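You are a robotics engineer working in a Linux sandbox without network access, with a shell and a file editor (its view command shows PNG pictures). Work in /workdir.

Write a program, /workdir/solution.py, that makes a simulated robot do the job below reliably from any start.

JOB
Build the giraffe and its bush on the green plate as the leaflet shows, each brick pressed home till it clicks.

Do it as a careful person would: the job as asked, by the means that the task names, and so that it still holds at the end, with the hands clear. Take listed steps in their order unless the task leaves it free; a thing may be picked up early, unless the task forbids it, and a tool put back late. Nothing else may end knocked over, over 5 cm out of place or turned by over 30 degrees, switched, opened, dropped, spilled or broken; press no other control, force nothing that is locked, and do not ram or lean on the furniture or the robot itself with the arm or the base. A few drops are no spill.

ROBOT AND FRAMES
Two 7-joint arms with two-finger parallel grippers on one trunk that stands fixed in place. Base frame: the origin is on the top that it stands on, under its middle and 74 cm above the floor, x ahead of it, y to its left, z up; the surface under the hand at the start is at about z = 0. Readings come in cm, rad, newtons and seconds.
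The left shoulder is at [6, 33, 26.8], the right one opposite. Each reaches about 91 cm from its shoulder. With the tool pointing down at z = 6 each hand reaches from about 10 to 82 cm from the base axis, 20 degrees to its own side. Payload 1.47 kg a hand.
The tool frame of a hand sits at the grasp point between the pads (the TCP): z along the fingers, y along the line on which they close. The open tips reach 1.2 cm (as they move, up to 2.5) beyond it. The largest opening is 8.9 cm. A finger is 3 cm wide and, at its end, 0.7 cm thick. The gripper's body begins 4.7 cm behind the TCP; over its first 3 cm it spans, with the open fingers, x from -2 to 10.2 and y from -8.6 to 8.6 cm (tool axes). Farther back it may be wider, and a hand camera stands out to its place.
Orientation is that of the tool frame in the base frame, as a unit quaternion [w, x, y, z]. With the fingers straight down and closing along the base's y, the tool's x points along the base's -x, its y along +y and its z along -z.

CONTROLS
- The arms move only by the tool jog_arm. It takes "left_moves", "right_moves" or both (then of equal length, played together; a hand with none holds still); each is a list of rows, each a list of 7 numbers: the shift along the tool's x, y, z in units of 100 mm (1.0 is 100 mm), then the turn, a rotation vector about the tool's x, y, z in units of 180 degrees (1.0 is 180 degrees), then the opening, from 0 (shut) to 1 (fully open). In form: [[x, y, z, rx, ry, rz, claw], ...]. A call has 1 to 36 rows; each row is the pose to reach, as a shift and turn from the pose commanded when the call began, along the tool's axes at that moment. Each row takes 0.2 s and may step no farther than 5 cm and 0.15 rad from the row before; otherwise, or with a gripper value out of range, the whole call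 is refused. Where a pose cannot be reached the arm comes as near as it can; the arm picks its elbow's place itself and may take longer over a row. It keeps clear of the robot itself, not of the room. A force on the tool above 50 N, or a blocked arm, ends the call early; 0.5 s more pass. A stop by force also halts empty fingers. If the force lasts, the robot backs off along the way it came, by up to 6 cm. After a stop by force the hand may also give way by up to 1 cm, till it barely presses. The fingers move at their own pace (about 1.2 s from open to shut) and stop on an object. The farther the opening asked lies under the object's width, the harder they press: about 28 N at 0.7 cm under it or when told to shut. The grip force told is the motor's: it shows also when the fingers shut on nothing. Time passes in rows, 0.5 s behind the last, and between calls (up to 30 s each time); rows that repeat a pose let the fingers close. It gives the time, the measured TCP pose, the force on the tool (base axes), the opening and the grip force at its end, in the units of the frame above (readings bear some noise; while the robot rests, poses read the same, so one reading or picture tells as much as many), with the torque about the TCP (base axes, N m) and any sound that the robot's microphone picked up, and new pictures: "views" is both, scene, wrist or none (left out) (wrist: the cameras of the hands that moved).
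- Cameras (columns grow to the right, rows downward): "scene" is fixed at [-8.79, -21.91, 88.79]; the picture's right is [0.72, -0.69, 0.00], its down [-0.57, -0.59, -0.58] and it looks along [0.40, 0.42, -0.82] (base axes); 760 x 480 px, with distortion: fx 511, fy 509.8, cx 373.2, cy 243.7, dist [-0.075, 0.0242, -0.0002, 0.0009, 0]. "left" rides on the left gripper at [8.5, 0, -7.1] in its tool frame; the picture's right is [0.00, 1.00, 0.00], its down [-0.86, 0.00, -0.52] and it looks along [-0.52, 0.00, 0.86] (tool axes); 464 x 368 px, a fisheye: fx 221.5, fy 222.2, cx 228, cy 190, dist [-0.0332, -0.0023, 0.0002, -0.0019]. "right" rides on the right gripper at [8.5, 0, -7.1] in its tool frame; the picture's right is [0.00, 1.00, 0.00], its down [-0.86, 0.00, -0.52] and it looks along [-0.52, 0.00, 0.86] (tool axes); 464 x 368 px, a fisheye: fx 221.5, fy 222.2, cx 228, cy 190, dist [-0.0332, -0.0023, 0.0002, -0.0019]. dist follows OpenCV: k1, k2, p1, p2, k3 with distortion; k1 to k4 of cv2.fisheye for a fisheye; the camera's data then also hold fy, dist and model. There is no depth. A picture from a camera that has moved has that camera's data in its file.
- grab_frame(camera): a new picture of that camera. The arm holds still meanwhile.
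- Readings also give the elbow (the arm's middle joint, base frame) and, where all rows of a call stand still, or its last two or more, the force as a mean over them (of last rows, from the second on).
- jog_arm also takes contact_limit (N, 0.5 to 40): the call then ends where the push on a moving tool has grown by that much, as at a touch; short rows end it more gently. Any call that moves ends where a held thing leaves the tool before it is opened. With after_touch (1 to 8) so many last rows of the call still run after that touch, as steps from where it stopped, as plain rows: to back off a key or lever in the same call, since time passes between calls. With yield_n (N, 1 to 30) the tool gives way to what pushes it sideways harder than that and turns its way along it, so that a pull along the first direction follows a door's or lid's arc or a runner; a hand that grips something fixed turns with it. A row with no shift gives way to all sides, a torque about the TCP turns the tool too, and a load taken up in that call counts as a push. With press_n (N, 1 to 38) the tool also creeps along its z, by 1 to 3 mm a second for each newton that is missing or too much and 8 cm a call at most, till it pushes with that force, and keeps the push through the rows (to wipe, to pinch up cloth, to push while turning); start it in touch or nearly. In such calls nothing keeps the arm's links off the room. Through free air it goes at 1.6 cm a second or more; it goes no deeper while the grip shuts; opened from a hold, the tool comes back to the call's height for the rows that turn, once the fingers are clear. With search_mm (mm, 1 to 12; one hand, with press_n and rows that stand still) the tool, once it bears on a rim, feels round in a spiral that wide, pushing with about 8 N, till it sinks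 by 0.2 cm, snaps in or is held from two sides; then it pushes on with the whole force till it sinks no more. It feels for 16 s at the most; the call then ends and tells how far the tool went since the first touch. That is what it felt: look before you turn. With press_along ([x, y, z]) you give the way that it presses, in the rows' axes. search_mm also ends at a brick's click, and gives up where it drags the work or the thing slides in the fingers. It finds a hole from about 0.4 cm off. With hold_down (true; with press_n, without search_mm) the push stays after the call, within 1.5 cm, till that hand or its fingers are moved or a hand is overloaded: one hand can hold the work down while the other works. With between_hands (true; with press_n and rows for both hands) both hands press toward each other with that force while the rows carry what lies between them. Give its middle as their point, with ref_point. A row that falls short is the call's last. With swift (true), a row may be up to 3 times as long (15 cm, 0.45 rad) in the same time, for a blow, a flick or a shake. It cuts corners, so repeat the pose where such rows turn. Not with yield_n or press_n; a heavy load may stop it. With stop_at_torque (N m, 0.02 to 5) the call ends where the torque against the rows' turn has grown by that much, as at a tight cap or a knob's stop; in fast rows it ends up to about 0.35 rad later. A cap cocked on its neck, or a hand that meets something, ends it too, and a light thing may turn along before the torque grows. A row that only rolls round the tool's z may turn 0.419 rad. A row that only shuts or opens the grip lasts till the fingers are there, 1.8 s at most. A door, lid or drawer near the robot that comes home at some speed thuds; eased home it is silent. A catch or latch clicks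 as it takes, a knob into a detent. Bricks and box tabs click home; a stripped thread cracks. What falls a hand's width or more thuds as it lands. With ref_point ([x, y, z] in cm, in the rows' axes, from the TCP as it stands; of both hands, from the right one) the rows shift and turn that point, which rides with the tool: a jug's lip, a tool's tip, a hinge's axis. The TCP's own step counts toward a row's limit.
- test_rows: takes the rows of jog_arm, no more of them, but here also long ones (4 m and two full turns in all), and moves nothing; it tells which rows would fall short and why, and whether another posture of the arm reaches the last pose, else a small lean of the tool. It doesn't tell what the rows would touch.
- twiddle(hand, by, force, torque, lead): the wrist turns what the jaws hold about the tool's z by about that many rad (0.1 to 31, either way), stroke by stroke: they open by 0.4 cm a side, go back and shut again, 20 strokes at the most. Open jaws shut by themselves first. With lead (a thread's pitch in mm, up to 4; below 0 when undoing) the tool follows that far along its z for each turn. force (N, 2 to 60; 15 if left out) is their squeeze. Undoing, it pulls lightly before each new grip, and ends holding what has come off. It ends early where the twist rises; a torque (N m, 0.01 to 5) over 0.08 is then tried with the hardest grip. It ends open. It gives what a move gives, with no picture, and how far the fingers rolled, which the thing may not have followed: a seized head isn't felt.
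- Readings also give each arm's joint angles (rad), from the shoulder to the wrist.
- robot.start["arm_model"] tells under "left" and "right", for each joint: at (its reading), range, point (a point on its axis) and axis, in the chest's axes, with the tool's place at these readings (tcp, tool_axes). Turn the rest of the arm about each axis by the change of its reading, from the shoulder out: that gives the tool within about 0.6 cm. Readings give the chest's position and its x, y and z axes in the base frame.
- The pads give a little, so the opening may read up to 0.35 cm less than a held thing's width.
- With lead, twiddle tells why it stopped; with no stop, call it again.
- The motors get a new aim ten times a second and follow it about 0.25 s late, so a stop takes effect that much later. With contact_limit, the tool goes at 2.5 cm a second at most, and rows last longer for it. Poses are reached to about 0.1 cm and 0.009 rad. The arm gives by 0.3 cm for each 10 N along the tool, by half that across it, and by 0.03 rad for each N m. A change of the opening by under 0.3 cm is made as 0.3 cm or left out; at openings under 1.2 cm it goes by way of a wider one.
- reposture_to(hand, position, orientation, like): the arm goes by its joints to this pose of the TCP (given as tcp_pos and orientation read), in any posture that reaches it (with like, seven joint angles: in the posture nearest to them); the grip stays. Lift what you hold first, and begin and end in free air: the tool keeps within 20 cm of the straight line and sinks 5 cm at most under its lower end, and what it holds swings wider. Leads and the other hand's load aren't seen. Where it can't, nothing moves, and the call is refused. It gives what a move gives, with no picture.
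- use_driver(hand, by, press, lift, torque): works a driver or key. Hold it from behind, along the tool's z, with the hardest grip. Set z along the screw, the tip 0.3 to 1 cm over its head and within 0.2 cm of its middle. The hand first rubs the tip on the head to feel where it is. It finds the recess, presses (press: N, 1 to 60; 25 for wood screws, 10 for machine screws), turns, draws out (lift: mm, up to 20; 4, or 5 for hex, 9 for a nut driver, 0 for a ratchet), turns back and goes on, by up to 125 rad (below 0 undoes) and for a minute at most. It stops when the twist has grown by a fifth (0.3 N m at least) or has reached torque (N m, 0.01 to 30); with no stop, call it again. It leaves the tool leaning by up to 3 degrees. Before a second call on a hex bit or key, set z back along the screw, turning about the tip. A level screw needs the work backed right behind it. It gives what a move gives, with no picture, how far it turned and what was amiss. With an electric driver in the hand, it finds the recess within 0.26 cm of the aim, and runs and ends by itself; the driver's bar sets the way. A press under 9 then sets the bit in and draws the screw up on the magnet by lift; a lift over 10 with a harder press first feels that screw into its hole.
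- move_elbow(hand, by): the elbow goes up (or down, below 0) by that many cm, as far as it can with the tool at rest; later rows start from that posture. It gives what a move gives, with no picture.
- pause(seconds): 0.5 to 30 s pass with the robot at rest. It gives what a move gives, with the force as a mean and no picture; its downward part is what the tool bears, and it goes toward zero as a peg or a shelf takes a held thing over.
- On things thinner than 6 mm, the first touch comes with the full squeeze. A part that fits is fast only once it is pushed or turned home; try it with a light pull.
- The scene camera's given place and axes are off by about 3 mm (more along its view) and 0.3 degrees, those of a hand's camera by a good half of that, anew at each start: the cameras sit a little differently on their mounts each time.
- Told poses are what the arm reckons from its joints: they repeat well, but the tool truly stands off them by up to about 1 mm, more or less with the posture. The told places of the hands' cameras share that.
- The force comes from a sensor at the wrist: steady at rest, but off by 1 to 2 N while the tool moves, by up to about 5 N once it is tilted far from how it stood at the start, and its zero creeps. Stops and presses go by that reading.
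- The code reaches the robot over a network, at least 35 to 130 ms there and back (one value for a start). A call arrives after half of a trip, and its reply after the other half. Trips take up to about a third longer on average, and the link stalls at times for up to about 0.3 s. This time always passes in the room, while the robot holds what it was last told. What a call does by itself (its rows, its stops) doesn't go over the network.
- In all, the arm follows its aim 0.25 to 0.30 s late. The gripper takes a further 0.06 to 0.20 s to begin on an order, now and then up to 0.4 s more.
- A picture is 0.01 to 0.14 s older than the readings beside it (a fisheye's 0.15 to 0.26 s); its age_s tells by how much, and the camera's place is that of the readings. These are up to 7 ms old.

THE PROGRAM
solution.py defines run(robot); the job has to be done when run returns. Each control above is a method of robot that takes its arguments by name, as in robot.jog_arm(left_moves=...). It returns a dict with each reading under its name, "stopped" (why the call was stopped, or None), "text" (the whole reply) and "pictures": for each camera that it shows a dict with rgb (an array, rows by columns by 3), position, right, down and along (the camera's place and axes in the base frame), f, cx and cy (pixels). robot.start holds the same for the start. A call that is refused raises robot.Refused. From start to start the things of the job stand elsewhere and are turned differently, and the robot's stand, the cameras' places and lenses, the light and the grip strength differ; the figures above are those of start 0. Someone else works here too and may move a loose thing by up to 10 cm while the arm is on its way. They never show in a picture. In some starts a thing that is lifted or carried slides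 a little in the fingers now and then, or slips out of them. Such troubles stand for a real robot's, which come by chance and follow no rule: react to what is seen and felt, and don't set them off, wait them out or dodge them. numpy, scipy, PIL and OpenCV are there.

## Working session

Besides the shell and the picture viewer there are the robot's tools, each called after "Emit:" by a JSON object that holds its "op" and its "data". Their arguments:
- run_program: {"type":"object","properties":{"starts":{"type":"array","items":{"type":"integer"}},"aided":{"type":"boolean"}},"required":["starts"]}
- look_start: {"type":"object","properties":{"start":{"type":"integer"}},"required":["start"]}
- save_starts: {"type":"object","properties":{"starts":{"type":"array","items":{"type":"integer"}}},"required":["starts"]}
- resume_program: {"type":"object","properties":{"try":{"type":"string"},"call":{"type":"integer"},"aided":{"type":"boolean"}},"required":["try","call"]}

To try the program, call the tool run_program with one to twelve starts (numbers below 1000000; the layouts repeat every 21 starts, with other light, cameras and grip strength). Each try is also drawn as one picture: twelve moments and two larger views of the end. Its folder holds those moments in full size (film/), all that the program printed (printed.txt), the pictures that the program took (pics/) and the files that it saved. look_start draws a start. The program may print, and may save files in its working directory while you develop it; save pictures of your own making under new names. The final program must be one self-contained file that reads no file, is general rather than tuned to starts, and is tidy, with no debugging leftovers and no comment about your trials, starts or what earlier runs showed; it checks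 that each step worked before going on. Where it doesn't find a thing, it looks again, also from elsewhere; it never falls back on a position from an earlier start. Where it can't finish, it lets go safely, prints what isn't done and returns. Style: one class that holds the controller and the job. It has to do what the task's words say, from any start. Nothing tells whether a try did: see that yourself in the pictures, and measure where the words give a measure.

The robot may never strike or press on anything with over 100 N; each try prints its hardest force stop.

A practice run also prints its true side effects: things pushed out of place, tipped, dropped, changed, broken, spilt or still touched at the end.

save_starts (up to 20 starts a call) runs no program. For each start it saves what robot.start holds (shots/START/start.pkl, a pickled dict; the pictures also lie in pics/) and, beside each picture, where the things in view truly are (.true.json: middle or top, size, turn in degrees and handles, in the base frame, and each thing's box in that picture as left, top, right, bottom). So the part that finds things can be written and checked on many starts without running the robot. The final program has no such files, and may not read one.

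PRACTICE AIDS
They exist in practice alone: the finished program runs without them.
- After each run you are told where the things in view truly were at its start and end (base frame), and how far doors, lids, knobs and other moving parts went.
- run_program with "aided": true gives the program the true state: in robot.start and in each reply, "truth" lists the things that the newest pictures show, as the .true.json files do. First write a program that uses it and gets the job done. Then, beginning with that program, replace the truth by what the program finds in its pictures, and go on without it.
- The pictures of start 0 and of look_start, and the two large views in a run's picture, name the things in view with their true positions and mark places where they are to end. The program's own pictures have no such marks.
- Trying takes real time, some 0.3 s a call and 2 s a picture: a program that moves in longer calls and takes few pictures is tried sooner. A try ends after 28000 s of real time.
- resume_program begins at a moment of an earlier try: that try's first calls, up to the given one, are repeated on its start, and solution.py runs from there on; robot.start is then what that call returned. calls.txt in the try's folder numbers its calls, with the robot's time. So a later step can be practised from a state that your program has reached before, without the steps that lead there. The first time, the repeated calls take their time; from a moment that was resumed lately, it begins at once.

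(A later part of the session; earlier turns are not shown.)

```bash
cd /workdir; sed -n 291,560p src/60_job.py; cat dev_tail.py; cat e10.py; cat tv.sh; cat h.py; cat ed.py
```

```text
            apart = slot.place[:3, 3] - other.place[:3, 3]
            if abs(apart[2]) < 0.5 and np.linalg.norm(apart) < 2.1 * slot.shape.half[0]:
                away += apart / np.linalg.norm(apart)
        return self.pose(self.plate[:3, :3] @ away * 0.25)

    def line_up(self, place, seat):
        """Corrects by sight, just over the studs, till the brick stands true over its place; gives the seat, or None."""
        for _ in range(4):
            self.go(self.raised(seat, PLACE_NEAR), 0.5, picture=True)
            last, seat = seat, self.aim(place)
            shift, turn = self.between(last, last if seat is None else seat)
            if seat is None or np.linalg.norm(shift) > 0.8:
                break
            if np.linalg.norm(shift[:2]) < 0.15 and np.linalg.norm(turn) < 0.015:
                return seat
        return None

    def inward(self, tool):
        """The level direction from a tool pose to the working hand's shoulder."""
        return np.r_[(SHOULDERS[self.hand] - tool[:3, 3])[:2] / self.stance(self.hand, tool)[0], 0]

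    def touch(self, level):
        """Comes down from free air to about that tool pose; gives the height at which it meets something."""
        self.rest = np.array(self.reply[self.hand + "_force"])
        for heights in ((0.35, 0.1, -0.12), (-0.24,), (-0.36,), (-0.5,), (-0.7,)):
            self.jog(self.hand, [self.raised(level, height) for height in heights])
            if self.load()[2] > 1.6:
                return self.tool()[2, 3]
        raise RuntimeError("there is nothing where the hand is to press")

    def rub(self, level):
        """Rubs the brick lightly to and fro on the studs, so that it drops into their lead-in."""
        depths = np.linspace(0.04, 0.22, len(RUB))
        lean = ARM_LEAN * self.inward(level) - [0, 0, 1]
        self.jog(self.hand, [self.raised(level, 0.2)] * 2 + [self.pose(depth * lean) @ level @ self.pose([*shift, 0])
                                                            for shift, depth in zip(RUB, depths)])

    def is_home(self, floor):
        """Whether the brick has clicked and the tool has sunk below that height."""
        return self.clicks > 0 and self.tool()[2, 3] < floor

    def press(self, least, most, floor):
        """Presses straight down till the force is at its most; gives how far the hand sank.

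        The least force will do once the brick is home. The arm gives outward under the
        push, so each step leans inward and also yields to the sideways force that is left.
        At the end the push is taken off.
        """
        hand, start = self.hand, self.tool()
        for _ in range(16):
            force, off = self.load(), (self.tool() - start)[:3, 3]
            missing = (least if self.is_home(floor) else most) - force[2]
            if missing < 0 or off[2] < -0.8:
                break
            depth = 0.25 if missing > 5 else 0.12
            step = np.r_[0.012 * force[:2] - 0.6 * off[:2], -depth] + ARM_LEAN * depth * self.inward(start)
            self.jog(hand, self.straight(self.aims[hand], self.pose(step) @ self.aims[hand], 0.14))
        self.jog(hand, self.straight(self.aims[hand], self.tool(), 0.5))
        return start[2, 3] - self.tool()[2, 3]

    def tamp(self, slot):
        """Lets go of a brick that has found the studs and presses on it with the finger tips; gives how far it sank."""
        grip, shape = self.tool(), slot.shape
        self.let_go(2 * shape.half[1] + 0.8, 3.0)
        middle = shape.studs.mean(0) if shape.form == "slope" else self.within(slot.place, self.support(slot))
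        spots = [[*middle[:2], LAYER + STUD_HEIGHT]]
        if shape.name == "2x6":
            spots = [[x * PITCH, 0, LAYER + STUD_HEIGHT] for x in (0, -2, 2)]
        if shape.name == "2x3 slope":
            spots.append([PAD, 0, LAYER - (LAYER - LIP) / 4])
        reach, sunk = self.tip(self.set_gap(0)), np.zeros(len(spots))
        for force in TAMP_FORCES:
            home = True
            for number, spot in enumerate(spots):
                level = grip.copy()
                level[:3, 3] = self.carry(self.plate @ slot.place, np.add(spot, [0, 0, reach + 0.2]))
                self.go(self.raised(level, 0.8), 1.0)
                self.touch(level)
                sunk[number] += self.press(FIRM_FORCE + 5, force, level[2, 3] - 0.1)
                home &= self.is_home(level[2, 3] - 0.1)
                self.go(self.raised(level, 1.6))
            if home:
                break
        self.set_gap(2 * shape.half[1] + 0.8)
        return sunk.max()

    def plug(self, place, seat):
        """Sets the held brick into the lead-in of its studs and presses; gives how far it sank from on top of them.

        A first touch beside the place tells how high the brick stands on top of the studs,
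        and with that how deep it sits in the fingers. Where it cannot be lined up after a
        touch, it has caught already and the model follows it.
        """
        held, bias, seat = self.held, self.bias[self.hand], self.line_up(place, seat)
        if seat is None:
            raise RuntimeError("the brick does not come to stand over its place")
        least = FIRM_FORCE if len(held.shape.studs) > 1 else 5
        top = self.touch(self.pose(self.plate[:3, 1] * 0.22 + [0, 0, ON_STUDS]) @ seat)
        lower, held.felt = np.clip(top - seat[2, 3] - ON_STUDS, -0.4, 0.4), True
        if lower < -0.1 and self.press(least, max(least, 8), top - 0.17) > 0.17:
            self.press(least, HELD_FORCE, top + 0.12 - TRAVEL)
            return top + 0.12 - self.tool()[2, 3]
        contact = self.tool()
        if abs(lower) > 0.08:
            held.pose, held.score = self.pose([-0.6 * lower, 0, lower]) @ held.pose, 0.0
            seat = self.line_up(place, seat @ self.pose([0.6 * lower, 0, -lower]))
        for offset in SEARCH:
            if seat is None:
                self.go(self.raised(contact, 0.4), 0.5)
                self.touch(contact)
            else:
                self.rub(self.pose([0, 0, top - seat[2, 3]]) @ seat @ self.pose([*bias + offset, 0]))
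            contact = self.tool()
            if seat is None or contact[2, 3] < top - 0.05:
                self.press(least, HELD_FORCE, top - TRAVEL)
                if seat is None or self.tool()[2, 3] < top - 0.15 or len(held.shape.studs) > 4:
                    bias[:] = np.clip(bias + 0.25 * offset, -0.1, 0.1)
                    return top - self.tool()[2, 3]
            top = max(top, contact[2, 3])
            seat = self.line_up(place, seat)
        raise RuntimeError("the brick does not find the studs")

    def holds_fast(self, grip):
        """Grips a brick on the model again and pulls lightly; whether the model comes up with it."""
        self.go(self.raised(grip, 3.0))
        self.go(grip, 0.5, contact_limit=8)
        self.set_gap(0)
        self.go(self.raised(grip, 0.8), 0.4, picture=True)
        view = self.view(self.hand)
        resting, lifted = (self.model_fit(view, self.pose([0, 0, height]) @ self.plate, (4, 2.5, 1.5)) for height in (0, 0.75))
        if lifted.score > resting.score:
            self.go(self.raised(grip, 0.05), 0.4)
        return lifted.score > resting.score

    def place(self, slot):
        """Presses the held brick home in its slot."""
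        place, seat = self.hover_over(slot)
        aside, self.clicks = self.aside(slot), 0
        above, near = aside @ self.raised(seat, PLACE_HOVER - 0.5), aside @ self.raised(seat, PLACE_NEAR)
        self.move(self.hand, self.straight(self.tool(), above, 1) + self.straight(above, near, 0.5), contact_limit=6)
        travel = self.plug(place, seat)
        held, grip = self.held, self.tool()
        if not self.clicks or travel < TRAVEL - 0.03:
            travel += self.tamp(slot)
            if (not self.clicks or travel < 0.2) and travel < TRAVEL and not self.holds_fast(grip):
                self.held = held
                raise RuntimeError("the brick does not go home")
        self.built.append(slot)
        self.handled = None
        self.let_go(2 * slot.shape.half[1] + 0.8, PLACE_HOVER + 1 if self.held else 4.0)
        self.look()

    def is_workable(self, plate, margin):
        """Whether one hand or the other can bring every brick that is left to its slot on a plate at that pose."""
        points, boxes = self.obstacles(steps=-1), self.hand_boxes(4.0)
        for slot in self.slots[len(self.built):]:
            place, twins = plate @ slot.place, max(2, slot.shape.twins)
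            seats = [self.pose(place[:3, 3] + [0, 0, 3.1]) @ self.attitude(self.yaw(place) + turn * 2 * np.pi / twins)
                     for turn in range(twins)]
            if min(self.stance(hand, place)[0] for hand in SIDES) < 21.7 + margin or not any(
                    self.strain(hand, seat) < 5 and self.clearance([seat], boxes, points) > 0.3
                    for hand, seat in product(SIDES, seats)):
                return False
        return True

    def plate_slides(self):
        """Slides of the plate, the shortest first, over free table to where it can be built on."""
        points, shape = self.obstacles(steps=-1), self.shapes["plate"]
        shifts = sorted((np.array([x, y, 0]) for x, y in product(np.arange(-15.0, 15.1, 1.5), repeat=2)), key=np.linalg.norm)
        for need, shift in product((1.5, 0.3), shifts[1:]):
            way = [self.pose(share * shift) @ self.plate for share in (1, 0.8, 0.6, 0.4, 0.2)]
            if (self.is_inside(way[0][:3, 3]) and self.room(shape, way[0], points) > need
                    and all(self.room(shape, plate, points) > 0.1 for plate in way[1:]) and self.is_workable(way[0], 1.3)):
                yield self.pose(shift)

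    def plate_drags(self):
        """The ways to slide the plate there by its free studs."""
        spots = self.carry(self.plate, [[x, y, PLATE + STUD_HEIGHT] for x in (-4.8, -2.4, 0, 2.4, 4.8) for y in (-3.2, 0, 3.2)])
        for slide in islice(self.plate_slides(), 5):
            yield from self.drags(spots, slide, self.obstacles(), self.obstacles(steps=-1))

    def shift_plate(self):
        """Slides the plate to where the hands can build on it."""
        for move in islice(self.plate_drags(), 4):
            self.use(move.hand)
            self.gaps[self.hand], plate = 0.0, self.plate
            if self.hover(self.hand, move.pose, PICK_HOVER):
                self.look_for_model()
                if np.abs(self.plate - plate).max() < 0.8:
                    self.drag(move)
                    self.plate = move.slide @ self.plate
                    self.look_for_model()
                return

    # ----------------------------------------------------------------- the job

    def recover(self, setbacks):
        """After a setback: rises, puts down what the hand still holds and looks again."""
        hand, tool = self.hand, self.tool()
        if self.handled:
            self.upset[self.handled], self.handled = tool[:3, 3] * [1, 1, 0], None
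        if not self.held and self.gaps[hand] == 0:
            self.set_gap(3.0)
        self.aims[hand] = tool
        rise = np.clip(SURVEY_HEIGHT - tool[2, 3], 0, PICK_HOVER)
        self.jog(hand, self.straight(tool, self.raised(tool, rise), 1.5))
        self.aims[hand] = self.tool()
        self.look()
        if self.held:
            self.set_down()
        if setbacks % 4 == 0:
            self.survey()

    def build_next(self):
        """Does the leaflet's next step."""
        if self.leaflet is None or self.plate is None:
            self.survey()
        self.gather()
        for _ in range(3):
            if not self.is_workable(self.plate, 0.0):
                self.shift_plate()
        self.clear_site()
        slot = self.slots[len(self.built)]
        self.fetch(slot)
        self.place(slot)

    def inspect(self):
        """Checks from above that the model stands as it was built."""
        if self.built and self.look_at(self.plate[:3, 3], (SURVEY_HEIGHT + 3,)) is None:
            raise RuntimeError("the model does not look as it should")

    def attempt(self, *actions):
        """Does one thing after another; False, with the reason printed, where one of them fails."""
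        try:
            for action in actions:
                action()
        except (RuntimeError, self.robot.Refused) as setback:
            print(f"Setback with {len(self.built)} bricks built: {setback}")
            return False
        return True

    def run(self):
        setbacks = 0
        while len(self.built) < len(self.slots) and setbacks < MAX_SETBACKS:
            recovery = [lambda: self.recover(setbacks)] if setbacks else []
            setbacks = 0 if self.attempt(*recovery, self.build_next) else setbacks + 1
        if setbacks:
            self.attempt(lambda: self.recover(1))
        self.attempt(self.inspect)
        self.attempt(self.park)
        for number, slot in list(enumerate(self.slots, 1))[len(self.built):]:
            print(f"Not built: brick {number}, the {slot.colour} {slot.shape.name}")
        if len(self.built) == len(self.slots):
            print("The giraffe and its bush are built.")


def run(robot):
    GiraffeBuilder(robot).run()


# ======================= development instrumentation =======================
import pickle, time, traceback
np.set_printoptions(precision=2, suppress=True, linewidth=200)
_LOG = []; _OUT = []; _CAP = [2300, 16]
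def _say(*a): _OUT.append(' '.join(str(x) for x in a))
def _nm(s): return s.name if s is s.kind else s.name + '/%d' % [x is s for x in s.kind.fallen].index(True)
class _Robot:
    def __init__(s, r): s.r = r; s.start = r.start; s.Refused = r.Refused; s.n = 0; s.B = None
    def __getattr__(s, name):
        def call(**kw):
            s.n += 1
            if s.B.reply['clock'] > _CAP[0] or sum(l.startswith('!!') for l in _OUT) > _CAP[1]: raise SystemError('dev cap')
            try: out = getattr(s.r, name)(**kw)
            except s.r.Refused as e: _say('  REFUSED', name, e); raise
            B = s.B
            for p in out.get('pictures', {}).values(): p['rgb'] = globals().get('_cast', lambda x: x)(p['rgb'])
            if name == 'test_rows':
                if 'fall short' in out['text']: _say('  test:', out['text'][:150].replace('\n', ' | '))
                return out
            _LOG.append(dict(out, n=s.n, call=name, state=dict(hand=B.hand, plate=B.plate, built=len(B.built), leaflet=B.leaflet,
                        upset=dict(B.upset), visited=list(B.visited), failed=list(B.failed), table=B.table, tints=dict(B.table_tints), held=B.held and (B.held.colour, _nm(B.held.shape), B.held.pose), mounts={h: m.copy() for h, m in B.mounts.items()},
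                        bricks=[dict(vars(b), shape=_nm(b.shape)) for b in B.bricks])))
            extra = [l for l in out['text'].split('\n') if not l.startswith(('left_', 'right_', 'chest', 'clock', 'head', 'left joints', 'right joints')) and 'picture' not in l]
            h = B.hand or 'left'
            if out.get('stopped') or any('heard' in l and 'click' not in l for l in extra): _say(f'  #{s.n} t{out["clock"]}', out.get('stopped') and out['stopped'][:110], [l for l in extra if 'heard' in l], np.array(out[h+'_tcp_pos']), 'F', out[h+'_force'], 'gap', out[h+'_finger_gap'])
            return out
        return call
def _wrap(name, before=None, after=None):
    f = getattr(GiraffeBuilder, name, None)
    if f is None: return
    def g(self, *a, **k):
        t = before and before(self, *a, **k)
        if t: _say(t)
        try: r = f(self, *a, **k)
        except (RuntimeError, LookupError) as e:
            if not getattr(e, 'said', 0): e.said = 1; _say(f'!! #{self.robot.n} {name}: {e!r}')
            raise
        if after:
            t = after(self, r, *a, **k)
            if t: _say(t)
        return r
    setattr(GiraffeBuilder, name, g)
def _st(B, h, p): s = B.stance(h, p); return f'r{s[0]:.0f} psi{np.degrees(s[3]):.0f} p{np.degrees(s[4]):.0f}' + (f' roll{np.degrees(s[5]):.0f}' if abs(s[5]) > .1 else '')
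def _aim(B, r, place):
    if r is None: return '  aim: no model'
    sh, tu = B.between(B.tool(), r)
    return f'  #{B.robot.n} aim {sh} {np.degrees(tu)} held {B.held.pose[:3,3]} {getattr(B, "_sc", None)}'
def _fit(B, r, *a): B._sc = (round(float(getattr(B.held, 'score', 0)), 2), r and round(float(r.score), 2))
_wrap('find_model', after=_fit)
_wrap('survey', after=lambda B, r, *a: f'#{B.robot.n} survey plate {B.plate[:2,3]} {np.degrees(B.yaw(B.plate)):.0f} leaflet {B.leaflet[:2,3]} ' + str(sorted((b.colour[0]+b.shape.name+('?' if b.seen < 2 else '')) for b in B.bricks)))
_wrap('fetch', before=lambda B, s: f'#{B.robot.n} t{B.reply["clock"]} cpu{time.process_time():.0f} STEP {len(B.built)} {s.colour} {s.shape.name}')
def _mv(B, g): return f'{g.hand} {g.brick.colour[0]}{_nm(g.brick.shape)} {g.brick.pose[:3,3]} tilt{np.arccos(min(1,g.brick.pose[2,2])):.1f} m{g.brick.merit:.2f} rg{g.brick.range:.0f} {_st(B, g.hand, g.pose)} gap{g.gap:.1f} cost{g.cost:.1f} ' + (f'DRAG{g.slide[:2,3]}' if g.slide is not None else 'ROUGH ' + str(np.array(B.landing(g.brick.shape, g.hold))) if g.seat is None else _st(B, g.hand, g.seat))
_wrap('approach', after=lambda B, g, *a: g and f'  #{B.robot.n} move ' + _mv(B, g))
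_wrap('hover', after=lambda B, r, h, p, *a, **k: not r and f'  #{B.robot.n} nohover {h} {_st(B, h, p)} {p[:3,3]}')
_wrap('gather', before=lambda B: B.upset and f'  #{B.robot.n} gather {B.upset}')
_wrap('off_their_feet', after=lambda B, r, c, s: f'  #{B.robot.n} strays ' + str([(_nm(b.shape), b.pose[:3,3].round(1), round(float(b.merit),2), int(b.range)) for b in B.bricks if b.colour == c and not b.trusted]).replace('array',''))
_wrap('holds_fast', after=lambda B, r, *a: f'  #{B.robot.n} holds_fast {r}')
_wrap('aim', after=_aim)
def _press(B, r, least, most, floor):
    T = [x for x in _LOG if x['n'] > B._p0[0]]; h = B.hand
    return f'  #{B.robot.n} press {least:.0f}-{most:.0f} -> clk {B.clicks} sunk {r:.2f} over {B.tool()[2,3]-floor:.2f} Fz {np.array([x[h+"_force"][2]-B.rest[2] for x in T]).round(0)} z {np.array([x[h+"_tcp_pos"][2]-B._p0[1] for x in T])}'
_wrap('press', before=lambda B, *a: setattr(B, '_p0', (B.robot.n, B.tool()[2,3])), after=_press)
_wrap('plug', after=lambda B, r, *a: f'  #{B.robot.n} plug travel {r:.2f} clicks {B.clicks} bias {B.bias[B.hand]}')
_wrap('touch', after=lambda B, r, l: f'  #{B.robot.n} touch {r-l[2,3]:.2f} F {B.load()}')
_wrap('rub', after=lambda B, r, l: f'  #{B.robot.n} rub dz {(B.tool()-l)[2,3]:.2f} rad {-(B.tool()-l)[:3,3]@B.inward(l):.2f} tan {np.cross((B.tool()-l)[:3,3],B.inward(l))[2]:.2f} F {B.load()}')
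_wrap('shift_plate', before=lambda B: f'  #{B.robot.n} shift_plate from {B.plate[:2,3]} {np.degrees(B.yaw(B.plate)):.0f}', after=lambda B, r: f'  #{B.robot.n} shifted to {B.plate[:2,3]} {np.degrees(B.yaw(B.plate)):.0f}')
_wrap('tamp', before=lambda B, *a: f'  #{B.robot.n} tamp')
_wrap('recover', before=lambda B, *a: f'  #{B.robot.n} RECOVER')
_wrap('look_at', before=lambda B, p, h: f'  #{B.robot.n} look_at {p} {h}')
for _n in ('drag', 'inspect', 'take', 'set_down', 'place', 'hover_over', 'line_up', 'travel', 'move', 'find_bricks', 'fit_held', 'jog', 'look_for_model'): _wrap(_n)
_wrap('set_down', before=lambda B, *a: f'  #{B.robot.n} set_down')
def print(*a, _p=print):
    if not str(a[0]).startswith('Setback'): _p(*a)
def run(robot):
    R = _Robot(robot); B = R.B = GiraffeBuilder(R)
    try: globals().get('_experiment', GiraffeBuilder.run)(B)
    except Exception: _say(traceback.format_exc()[-400:])
    _say(f'END built {len(B.built)} calls {R.n} t {B.reply["clock"]} cpu {time.process_time():.0f}')
    print(_OUT[-1], 'setbacks', sum(l.startswith('!!') for l in _OUT))
    open('trace.txt', 'w').write('\n'.join(_OUT) + '\n'); part = []; k = 0
    for r in _LOG + [None]:
        if r is None or sum(len(x.get('pictures', {})) for x in part) >= 55: pickle.dump(part, open(f'log{k:02d}.pkl', 'wb')); part = []; k += 1
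        part.append(r)

def _experiment(B):
    global _cast
    _CAP[:] = 3200, 26
    rng = np.random.default_rng(int(abs(np.sum(B.reply['pictures']['scene']['rgb'][::7, ::7])))); jog = GiraffeBuilder.jog; left = [6]
    if rng.random() < 0.3:
        _cast = lambda rgb: np.uint8(np.asarray(rgb) * [1, .78, .63]); print('cast')
    def slip(hand, poses, **o):
        if B.held and left[0] and len(poses) >= 5 and 'contact_limit' not in o and not B.held.felt and min(p[2,3] for p in poses) > 7 and rng.random() < 0.2:
            left[0] -= 1; k = int(rng.integers(1, len(poses) - 2)); rows = B.rows(hand, poses[:k + 3]); held = B.held
            for r in rows[hand + '_moves'][k:]: r[6] = min(1, (B.reply[hand + '_finger_gap'] + 0.9) / FULL_GAP)
            B.reply = B.robot.jog_arm(**rows); B.aims[hand] = B.tool()
            _say(f'  #{B.robot.n} FORCED SLIP {held.colour} {_nm(held.shape)} at {poses[k+1][:3,3]}')
            B.held = None; jog(B, hand, [B.tool()] * 2); B.held = held; B.check_hold()
        else: jog(B, hand, poses, **o)
    B.jog = slip
    B.run()
#!/bin/sh
# compact trace view: tv.sh dir [width]
grep -v -e ' strays ' -e 'the force on the tool changed' -e ' set_down$' $1/trace.txt | sed -e 's/array//g; s/  */ /g; s/\[ /[/g' | cut -c1-${2:-150} | awk '{k=$0; gsub(/[#0-9.\-]+/,"",k); if(k==p){n++; if(n<2)print} else {if(n>=2)print "   ...x" n+1; n=0; print}; p=k}'
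import pickle,glob,time,sys
exec(''.join(open(f).read() for f in sorted(glob.glob('src/[0-7]*.py'))))
np.set_printoptions(precision=3,suppress=True,linewidth=200)
_S0=pickle.load(open('shots/0/start.pkl','rb'))
def builder(): return GiraffeBuilder(Record(start=_S0))
def load(f):
    L=pickle.load(open(f,'rb')); B=builder()
    R=[(r,h) for i,r in enumerate(L[1:],1) for h in ('left','right') if h in r['pictures'] and np.linalg.norm(np.subtract(r[h+'_tcp_pos'],L[i-1][h+'_tcp_pos']))>.5]
    for h in ('left','right'):
        W=[r for r,k in R if k==h and r[h+'_finger_gap']>8][:4]
        if W: B.calibrate(h,W)
    V=[]
    for r,h in R: V.append(B.make_view(r,h)); V[-1].truth=r.get('truth'); V[-1].rgb=r['pictures'][h]['rgb']
    return B,V
def overlay(B,v,P,size=520,pad=8,box=None,r=20):
    uv=B.project(v,P); c=(uv.max(0)+uv.min(0))/2; w=(uv.max(0)-uv.min(0)).max()+2*pad
    if box: c=np.array(box[:2]);w=box[2]
    k=size/w; M=np.array([[k,0,size/2-k*c[0]],[0,k,size/2-k*c[1]]])
    im=cv2.warpAffine(v.rgb[...,::-1].astype(np.uint8),M,(size,size),flags=cv2.INTER_CUBIC)
    for p in uv: cv2.circle(im,tuple(np.int32((M@[*p,1])*16)),r,(255,0,255),-1,cv2.LINE_AA,4)
    return im
def sheet(ims,n,name='v/a.png'):
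    ims=ims+[ims[0]*0]*(-len(ims)%n); cv2.imwrite(name,np.vstack([np.hstack(ims[i:i+n]) for i in range(0,len(ims),n)]))
def bgr(v): return v.rgb[...,::-1].astype(np.uint8).copy()
def outline(im,m,c=(255,0,255)):
    cv2.drawContours(im,cv2.findContours(m.astype(np.uint8),cv2.RETR_LIST,cv2.CHAIN_APPROX_NONE)[0],-1,c,1); return im

from truthlib import layout
def kind(n):
    c='lime' if 'light' in n else n.split()[0]
    k='plate' if 'plate' in n else ('2x2 round' if c=='lime' else '1x1 round') if 'round' in n else {'two':'2x2','three':'2x3','six':'2x6'}[n.split()[1].split('-')[2]]+(' slope' if 'slope' in n else '')
    return c,k
def tpose(B,t): return B.pose([*t['centre'][:2],t['foot_top_z'][0]],[0,0,np.radians(t['yaw'])])
def startview(s):
    r=pickle.load(open(f'shots/{s}/start.pkl','rb')); B=builder(); B.calibrate('right',[r]); v=B.make_view(r,'right'); v.truth=layout(s); return B,v
def lastrun(s=None,k=-1): return sorted(glob.glob('runs/*_start%s'%('*' if s is None else s)))[k]
def getlog(d): return [r for f in sorted(glob.glob(d+'/log*.pkl')) for r in pickle.load(open(f,'rb'))]
def restore(r):
    B=builder(); S=r['state']; B.reply=r; B.hand=S['hand']; B.plate=S['plate']; B.built=B.slots[:S['built']]; B.leaflet=S['leaflet']; B.mounts=S['mounts']; B.table_tints=dict(S.get('tints') or {h:np.array([-.22,-.37,5.15]) for h in SIDES})
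    B.bricks=[Record(**dict(b,shape=shp(B,b['shape']),trusted=b.get('trusted',True))) for b in S['bricks']]
    B.held=S['held'] and Record(colour=S['held'][0],shape=shp(B,S['held'][1]),pose=S['held'][2],felt=False,score=0); B.upset=dict(S.get('upset',{})); B.failed=list(S.get('failed',[])); B.table=S.get('table',B.table); B.visited=list(S.get('visited',[])); return B
def shp(B,n): return B.shapes[n] if '/' not in n else B.shapes[n.split('/')[0]].fallen[int(n.split('/')[1])]
def at(L,n): return next(r for r in L if r['n']>=n)
def pview(B,r,h=None):
    h=h or B.hand; v=B.make_view(r,h); v.rgb=r['pictures'][h]['rgb']; v.truth=r.get('truth'); return v
import glob
def rep(a,b,n=1):
    hits=[f for f in glob.glob('/workdir/src/*.py') if a in open(f).read()]
    assert len(hits)==1,(hits,a[:70]); s=open(hits[0]).read(); assert n is None or s.count(a)==n,(s.count(a),a[:70]); open(hits[0],'w').write(s.replace(a,b))
def meth(name,new):
    import re
    for f in glob.glob('/workdir/src/*.py'):
        s=open(f).read(); m=re.search(r'(    @staticmethod\n)?    def '+name+r'\(.*?(?=\n    (?:@|def |# -)|\n\ndef |\Z)',s,re.S)
        if m: open(f,'w').write(s[:m.start()]+(new.strip('\n')+'\n' if new else '')+s[m.end()+(0 if new else 1):]); return
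    raise KeyError(name)
```

```bash
cd /workdir; ls runs | tail -12; ./tv.sh runs/027_start208 170 | tail -150
```

```text
023_start122
023_start123
023_start124
023_start125
027_start203
027_start208
027_start21
027_start213
027_start218
027_start220
027_start227
027_start254
 #25 shifted to [25.87 -17.69] -1
#25 t59.2 cpu7 STEP 0 lime 2x2 round
 #29 move right l2x2 round [24.43 -6.56 0. ] tilt0.0 m2.03 rg19 r32 psi35 p-0 gap4.7 cost1.1 r23 psi-32 p-0
 #37 aim [0.07 -0.1 4.21] [-0.11 0.23 0.27] held [-0.03 -0.01 3.03] (0.66, 0.69)
 #39 aim [0.02 0.05 0.7 ] [-0.34 0. -0.19] held [-0.02 -0.02 3.03] (0.69, 0.75)
 #40 touch 0.04 F [-0.7 -0.8 4.5]
 #41 rub dz -0.11 rad -0.11 tan -0.04 F [0.1 -1. 3.3]
 #46 press 15-25 -> clk 1 sunk 0.33 over -0.11 Fz [8. 9. 15. 19. 1.] z [-0.07 -0.32 -0.33 -0.33 -0.33]
 #46 plug travel 0.44 clicks 1 bias [0. 0.]
#48 t90.3 cpu8 STEP 1 brown 2x2
 #53 move right b2x2 [23.78 6.13 0. ] tilt0.0 m1.66 rg19 r43 psi24 p-0 gap4.7 cost0.8 r24 psi43 p-0
 #63 FORCED SLIP brown 2x2 at [22.71 -16.01 7.9 ]
!! #64 move: RuntimeError('the brick has slipped out of the fingers')
 #64 RECOVER
 #67 gather {('brown', '2x2'): ([22.69, -16.02, 0. ])}
 #67 look_at [22.69 -16.02 0. ] (24, 30, 35)
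 #71 look_at [22.9 -15.84 1.23] (12, 20, 30)
 #76 move right b2x2/2 [23.06 -16.33 1.46] tilt0.4 m1.71 rg19 r24 psi45 p-0 gap4.7 cost22.5 ROUGH [-0.58 0.58 0. ]
 #82 FORCED SLIP brown 2x2/2 at [29.15 -20.59 11.1 ]
!! #83 move: RuntimeError('the brick has slipped out of the fingers')
 #83 RECOVER
 #86 gather {('brown', '2x2'): ([30.94, -22.76, 0. ])}
 #93 move right b2x2/1 [28.46 -14.25 1.02] tilt0.0 m1.83 rg25 r30 psi-20 p-25 gap4.7 cost21.7 ROUGH [0.99 0.13 0.16]
 #124 move right b2x2/2 [30.65 -33.04 0.04] tilt0.0 m1.98 rg20 r25 psi-83 p-25 gap4.7 cost21.2 ROUGH [0.99 0.12 0. ]
 #132 t202.3 stopped in row 8 (right hand): the held thing left the tool; the commanded pose is now the measured one [] [31.03 -37.65 10.69] F [-0.1, -0.2, -0.4] gap 0.0
!! #132 jog: RuntimeError('the brick has slipped out of the fingers')
 #132 RECOVER
 #135 gather {('brown', '2x2'): ([31.03, -37.65, 0. ])}
 #135 look_at [31.03 -37.65 0. ] (24, 30, 35)
 #137 look_at [21.68 -39.29 0.03] (12, 20, 30)
 #141 move right b2x2/1 [21.84 -39.49 0.06] tilt0.0 m1.87 rg20 r18 psi-20 p-25 gap4.7 cost22.9 ROUGH [0.99 0.11 0.04]
 #172 move right b2x2/2 [30.55 -32.9 0.03] tilt0.0 m2.01 rg23 r25 psi95 p-15 gap4.7 cost25.1 ROUGH [0.99 0.3 0.07]
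#186 t277.8 cpu25 STEP 1 brown 2x2
 #194 move right b2x2 [28.91 -32.85 0. ] tilt0.0 m2.04 rg19 r23 psi2 p-0 gap4.7 cost0.7 r24 psi43 p-0
 #204 aim [-0.18 0.07 4.24] [-0.32 0. -0.16] held [-0.03 -0. 3.08] (0.64, 0.81)
 #206 aim [-0.04 -0.01 0.7 ] [-0.32 0. -0.36] held [-0.02 -0. 3.08] (0.67, 0.75)
 #207 touch 0.04 F [-1.1 -0.3 5.6]
 #208 rub dz 0.01 rad 0.01 tan -0.06 F [0.8 -0.6 5.9]
 #209 aim [0.06 0.09 0.74] [0.08 0.24 0.18] held [-0.02 -0.01 3.08] (0.67, 0.72)
 #210 rub dz -0.00 rad -0.03 tan -0.02 F [0.1 -0.2 6.1]
 #211 aim [0.05 0.08 0.73] [0.08 0.24 0.24] held [-0.02 -0.01 3.08] (0.7, 0.72)
 #212 rub dz -0.09 rad 0.02 tan 0.01 F [1. -0.4 2.8]
 #217 press 15-25 -> clk 1 sunk 0.32 over -0.08 Fz [8. 10. 11. 18. 1.] z [-0.03 -0.23 -0.32 -0.32 -0.32]
 #217 plug travel 0.41 clicks 1 bias [0.03 0. ]
#219 t325.6 cpu26 STEP 2 brown 2x2
 #226 move right b2x2 [12.05 -2.69 0. ] tilt0.0 m1.96 rg19 r31 psi-46 p-15 gap4.7 cost18.8 ROUGH [-0.26 0. 0. ]
!! #230 take: RuntimeError("the fingers did not close on the brick's sides")
 #230 RECOVER
 #232 gather {('brown', '2x2'): ([12.4 , -2.45, 0. ])}
#232 t344.1 cpu29 STEP 2 brown 2x2
 #236 move right b2x2 [14.88 -8.12 0. ] tilt0.0 m2.07 rg19 r26 psi-35 p-0 gap4.7 cost0.8 r29 psi-37 p-0
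 #244 aim [-0.05 -0.08 4.21] [-0.11 0. 0.25] held [-0.01 -0. 3.08] (0.77, 0.8)
 #246 aim [-0.03 0.06 0.75] [-0.23 -0.11 -0.23] held [-0.01 -0.01 3.08] (0.77, 0.7)
 #247 touch 0.04 F [-0.7 -0.8 3.8]
 #248 rub dz -0.11 rad -0.16 tan 0.00 F [-0.9 -0.8 3.8]
 #253 press 15-25 -> clk 1 sunk 0.33 over -0.11 Fz [8. 7. 15. 16. 1.] z [-0.06 -0.31 -0.32 -0.33 -0.33]
 #253 plug travel 0.44 clicks 1 bias [0.03 0. ]
#255 t375.9 cpu30 STEP 3 yellow 2x2
 #259 move right y2x2 [37.86 8.38 0. ] tilt0.0 m2.16 rg19 r52 psi10 p-0 gap4.7 cost0.8 r24 psi43 p-0
 #267 FORCED SLIP yellow 2x2 at [26.67 -10.91 9.79]
!! #268 move: RuntimeError('the brick has slipped out of the fingers')
 #268 RECOVER
 #271 gather {('yellow', '2x2'): ([24.78, -13.4 , 0. ])}
#271 t394.7 cpu32 STEP 3 yellow 2x2
 #273 move right y2x2 [33.24 -10.22 0. ] tilt0.0 m2.06 rg19 r36 psi38 p-0 gap4.7 cost1.7 r24 psi43 p-0
 #279 FORCED SLIP yellow 2x2 at [22.65 -16.15 9.86]
!! #280 move: RuntimeError('the brick has slipped out of the fingers')
 #280 RECOVER
 #283 gather {('yellow', '2x2'): ([22.69, -16.12, 0. ])}
 #287 move right b1x1 round [31.51 -6.81 0. ] tilt0.0 m1.56 rg20 r38 psi19 p-0 gap3.1 cost19.3 ROUGH [-0. 0. 0.]
#297 t437.6 cpu41 STEP 3 yellow 2x2
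 #300 move right y2x2 [30.49 -8.94 0. ] tilt0.0 m2.18 rg19 r34 psi25 p-0 gap4.7 cost0.8 r24 psi43 p-0
 #306 aim [0. 0.02 4.23] [0.16 -0. -0.27] held [-0.04 -0. 3.13] (0.86, 0.67)
 #308 aim [-0. 0.05 0.73] [0.24 -0.09 -0.03] held [-0.04 -0.01 3.13] (0.89, 0.66)
 #309 touch 0.05 F [0.2 0. 4.2]
 #310 rub dz -0.10 rad -0.03 tan -0.05 F [0.9 -0.3 2.8]
 #315 press 15-25 -> clk 1 sunk 0.33 over -0.10 Fz [9. 8. 13. 18. 1.] z [-0.1 -0.29 -0.32 -0.32 -0.33]
 #315 plug travel 0.43 clicks 1 bias [0.03 0. ]
#317 t466.3 cpu43 STEP 4 yellow 2x2
 #321 move right y2x2 [18.81 12.06 0. ] tilt0.0 m2.05 rg19 r47 psi16 p-0 gap4.7 cost1.6 r28 psi-37 p-0
 #330 aim [0. -0.02 4.22] [0.12 0.46 -0.06] held [0.06 -0.01 3.09] (0.89, 0.77)
 #332 aim [-0.02 0. 0.75] [-0.34 0. 0. ] held [0.06 -0.01 3.09] (0.91, 0.73)
 #333 touch 0.06 F [-1.3 -1. 5.4]
 #334 rub dz -0.12 rad -0.08 tan -0.02 F [-0.2 0.1 3.3]
 #338 press 15-25 -> clk 1 sunk 0.28 over -0.07 Fz [8. 7. 15. 1.] z [-0.05 -0.27 -0.28 -0.28]
 #338 plug travel 0.40 clicks 1 bias [0.03 0. ]
#340 t497.6 cpu44 STEP 5 yellow 2x6
 #340 look_at [9.14 -44.21 0. ] (12, 20, 30)
 #345 look_at [37.7 3.27 0. ] (12, 20, 30)
   ...x4
#376 survey plate [25.67 -17.61] -1 leaflet [43. -27.5] ['b1x1 round', 'b1x1 round', 'o2x2', 'o2x2', 'o2x2', 'y2x2', 'y2x2 slope', 'y2x2 slope', 'y2x2 slope', 'y2x3', 'y2
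 #376 look_at [17.84 -42.78 0. ] (12, 20, 30)
 #385 move right y2x6 [17.74 -42.96 0. ] tilt0.0 m2.20 rg19 r16 psi-47 p-15 gap4.7 cost21.0 ROUGH [-0.26 0. 0. ]
 #397 gather {('yellow', '2x6'): ([30.5, -31.5, 0. ])}
 #399 move right y2x6 [30.52 -31.35 0. ] tilt0.0 m2.31 rg19 r25 psi-0 p0 gap4.7 cost0.7 r26 psi-41 p0
 #405 aim [0.06 0.14 4.24] [0.11 -0. 0.04] held [-0.06 0. 3.1 ] (0.73, 0.73)
 #407 aim [-0.05 -0.05 0.75] [0.12 -0. -0.02] held [-0.06 -0.01 3.1 ] (0.8, 0.73)
 #408 touch 0.06 F [-0.3 -0.3 3.8]
 #409 rub dz -0.08 rad -0.08 tan -0.06 F [-0.4 -0.3 3.5]
 #414 press 15-25 -> clk 1 sunk 0.35 over -0.10 Fz [10. 15. 15. 16. -0.] z [-0.04 -0.05 -0.21 -0.35 -0.35]
 #414 plug travel 0.43 clicks 1 bias [0.03 0. ]
#416 t629.4 cpu57 STEP 6 yellow 2x2 slope
 #422 move right y2x2 slope [18.9 -2.92 0. ] tilt0.0 m2.03 rg19 r33 psi-128 p0 gap4.7 cost2.3 r24 psi-46 p0
 #431 FORCED SLIP yellow 2x2 slope at [22.56 -16.31 13.68]
!! #432 move: RuntimeError('the brick has slipped out of the fingers')
 #432 RECOVER
 #435 gather {('yellow', '2x2 slope'): ([22.57, -16.38, 0. ])}
#435 t651.9 cpu58 STEP 6 yellow 2x2 slope
 #439 move right y2x2 slope [37.7 3.14 0. ] tilt0.0 m2.01 rg19 r48 psi-52 p0 gap4.7 cost1.4 r24 psi-46 p0
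 #447 aim [-0.09 0.06 3.74] [-0.11 0. -0.06] held [0.14 0. 3.55] (0.59, 0.74)
 #448 RECOVER
 #454 t675.1 None ['heard: thud'] [16.74 -5.2 10.02] F [-0.3, -1.0, -0.3] gap 4.03
 #454 FORCED SLIP yellow 2x2 slope at [16.76 -5.12 13.18]
!! #455 move: RuntimeError('the brick has slipped out of the fingers')
 #455 RECOVER
 #458 gather {('yellow', '2x2 slope'): ([22.44, -16.13, 0. ])}
 #458 look_at [24.24 -26.19 0. ] (12, 20, 30)
 #500 move right y2x2 slope/4 [13.42 -7.43 0.03] tilt0.0 m2.06 rg19 r27 psi6 p-0 gap4.7 cost36.4 ROUGH [0.03 2.01 0. ]
 #583 shift_plate from [25.68 -17.82] -1
 #597 shifted to [30.14 -22.13] -2
#597 t881.0 cpu115 STEP 6 yellow 2x2 slope
 #597 gather {('yellow', '2x2 slope'): ([24.13, 11.1 , 0. ])}
 #603 look_at [24.13 11.1 0. ] (24, 30, 35)
 #620 look_at [37.19 -15.01 0. ] (24, 30, 35)
   ...x5
 #642 look_at [54.63 -49.92 0.22] (12, 20, 30)
#658 survey plate [30.24 -22.08] -3 leaflet [43. -27.] ['b1x1 round', 'b1x1 round', 'o2x2', 'o2x2', 'o2x2', 'y2x2', 'y2x2', 'y2x2 slope', 'y2x3 slope', 'y2x3 slope?']
 #658 look_at [23.83 11.31 0. ] (12, 20, 30)
 #672 look_at [34.6 -2.61 0. ] (12, 20, 30)
   ...x6
 #721 move left y2x2 slope/4 [24.01 11.08 0.1 ] tilt0.1 m2.25 rg20 r28 psi115 p-33 gap4.7 cost32.4 ROUGH [0.99 0.89 0.03]
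 #734 t1095.9 stopped in row 6 (left hand): the force on the tool passed its limit at 62 N (the readings are from after the [] [32.37 19.52 9.57] F [1.7, 0.7, -1.9] gap 3
!! #734 move: RuntimeError('the left hand did not get through: stopped in row 6 (left hand): the force on the tool passed its limit at 62 N (the readings are from after t
 #734 RECOVER
 #742 t1105.9 stopped in row 6 (left hand): the force on the tool passed its limit at 50 N (the readings are from after the [] [33.61 19.56 10.31] F [1.0, 0.3, 0.3] gap 3
!! #742 move: RuntimeError('the left hand did not get through: stopped in row 6 (left hand): the force on the tool passed its limit at 50 N (the readings are from after t
 #742 RECOVER
 #749 t1114.5 stopped in row 6 (left hand): the force on the tool passed its limit at 50 N (the readings are from after the [] [33.59 19.67 9.67] F [11.1, 2.5, -14.8] gap
!! #749 move: RuntimeError('the left hand did not get through: stopped in row 6 (left hand): the force on the tool passed its limit at 50 N (the readings are from after t
 #749 RECOVER
 #756 t1123.1 stopped in row 6 (left hand): the force on the tool passed its limit at 50 N (the readings are from after the [] [33.44 19.58 9.9 ] F [0.2, 0.2, -0.8] gap 3
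!! #756 move: RuntimeError('the left hand did not get through: stopped in row 6 (left hand): the force on the tool passed its limit at 50 N (the readings are from after t
 #756 RECOVER
 #763 t1131.8 stopped in row 6 (left hand): the force on the tool passed its limit at 50 N (the readings are from after the [] [33.45 19.59 9.88] F [0.1, 0.4, -1.0] gap 3
!! #763 move: RuntimeError('the left hand did not get through: stopped in row 6 (left hand): the force on the tool passed its limit at 50 N (the readings are from after t
 #763 RECOVER
 #771 t1141.2 stopped in row 6 (left hand): the force on the tool passed its limit at 50 N (the readings are from after the [] [33.44 19.65 9.8 ] F [0.2, 0.5, -1.4] gap 3
!! #771 move: RuntimeError('the left hand did not get through: stopped in row 6 (left hand): the force on the tool passed its limit at 50 N (the readings are from after t
 #771 look_at [30.22 -22.18 0. ] (35.0,)
END built 6 calls 789 t 1164.3 cpu 146
```

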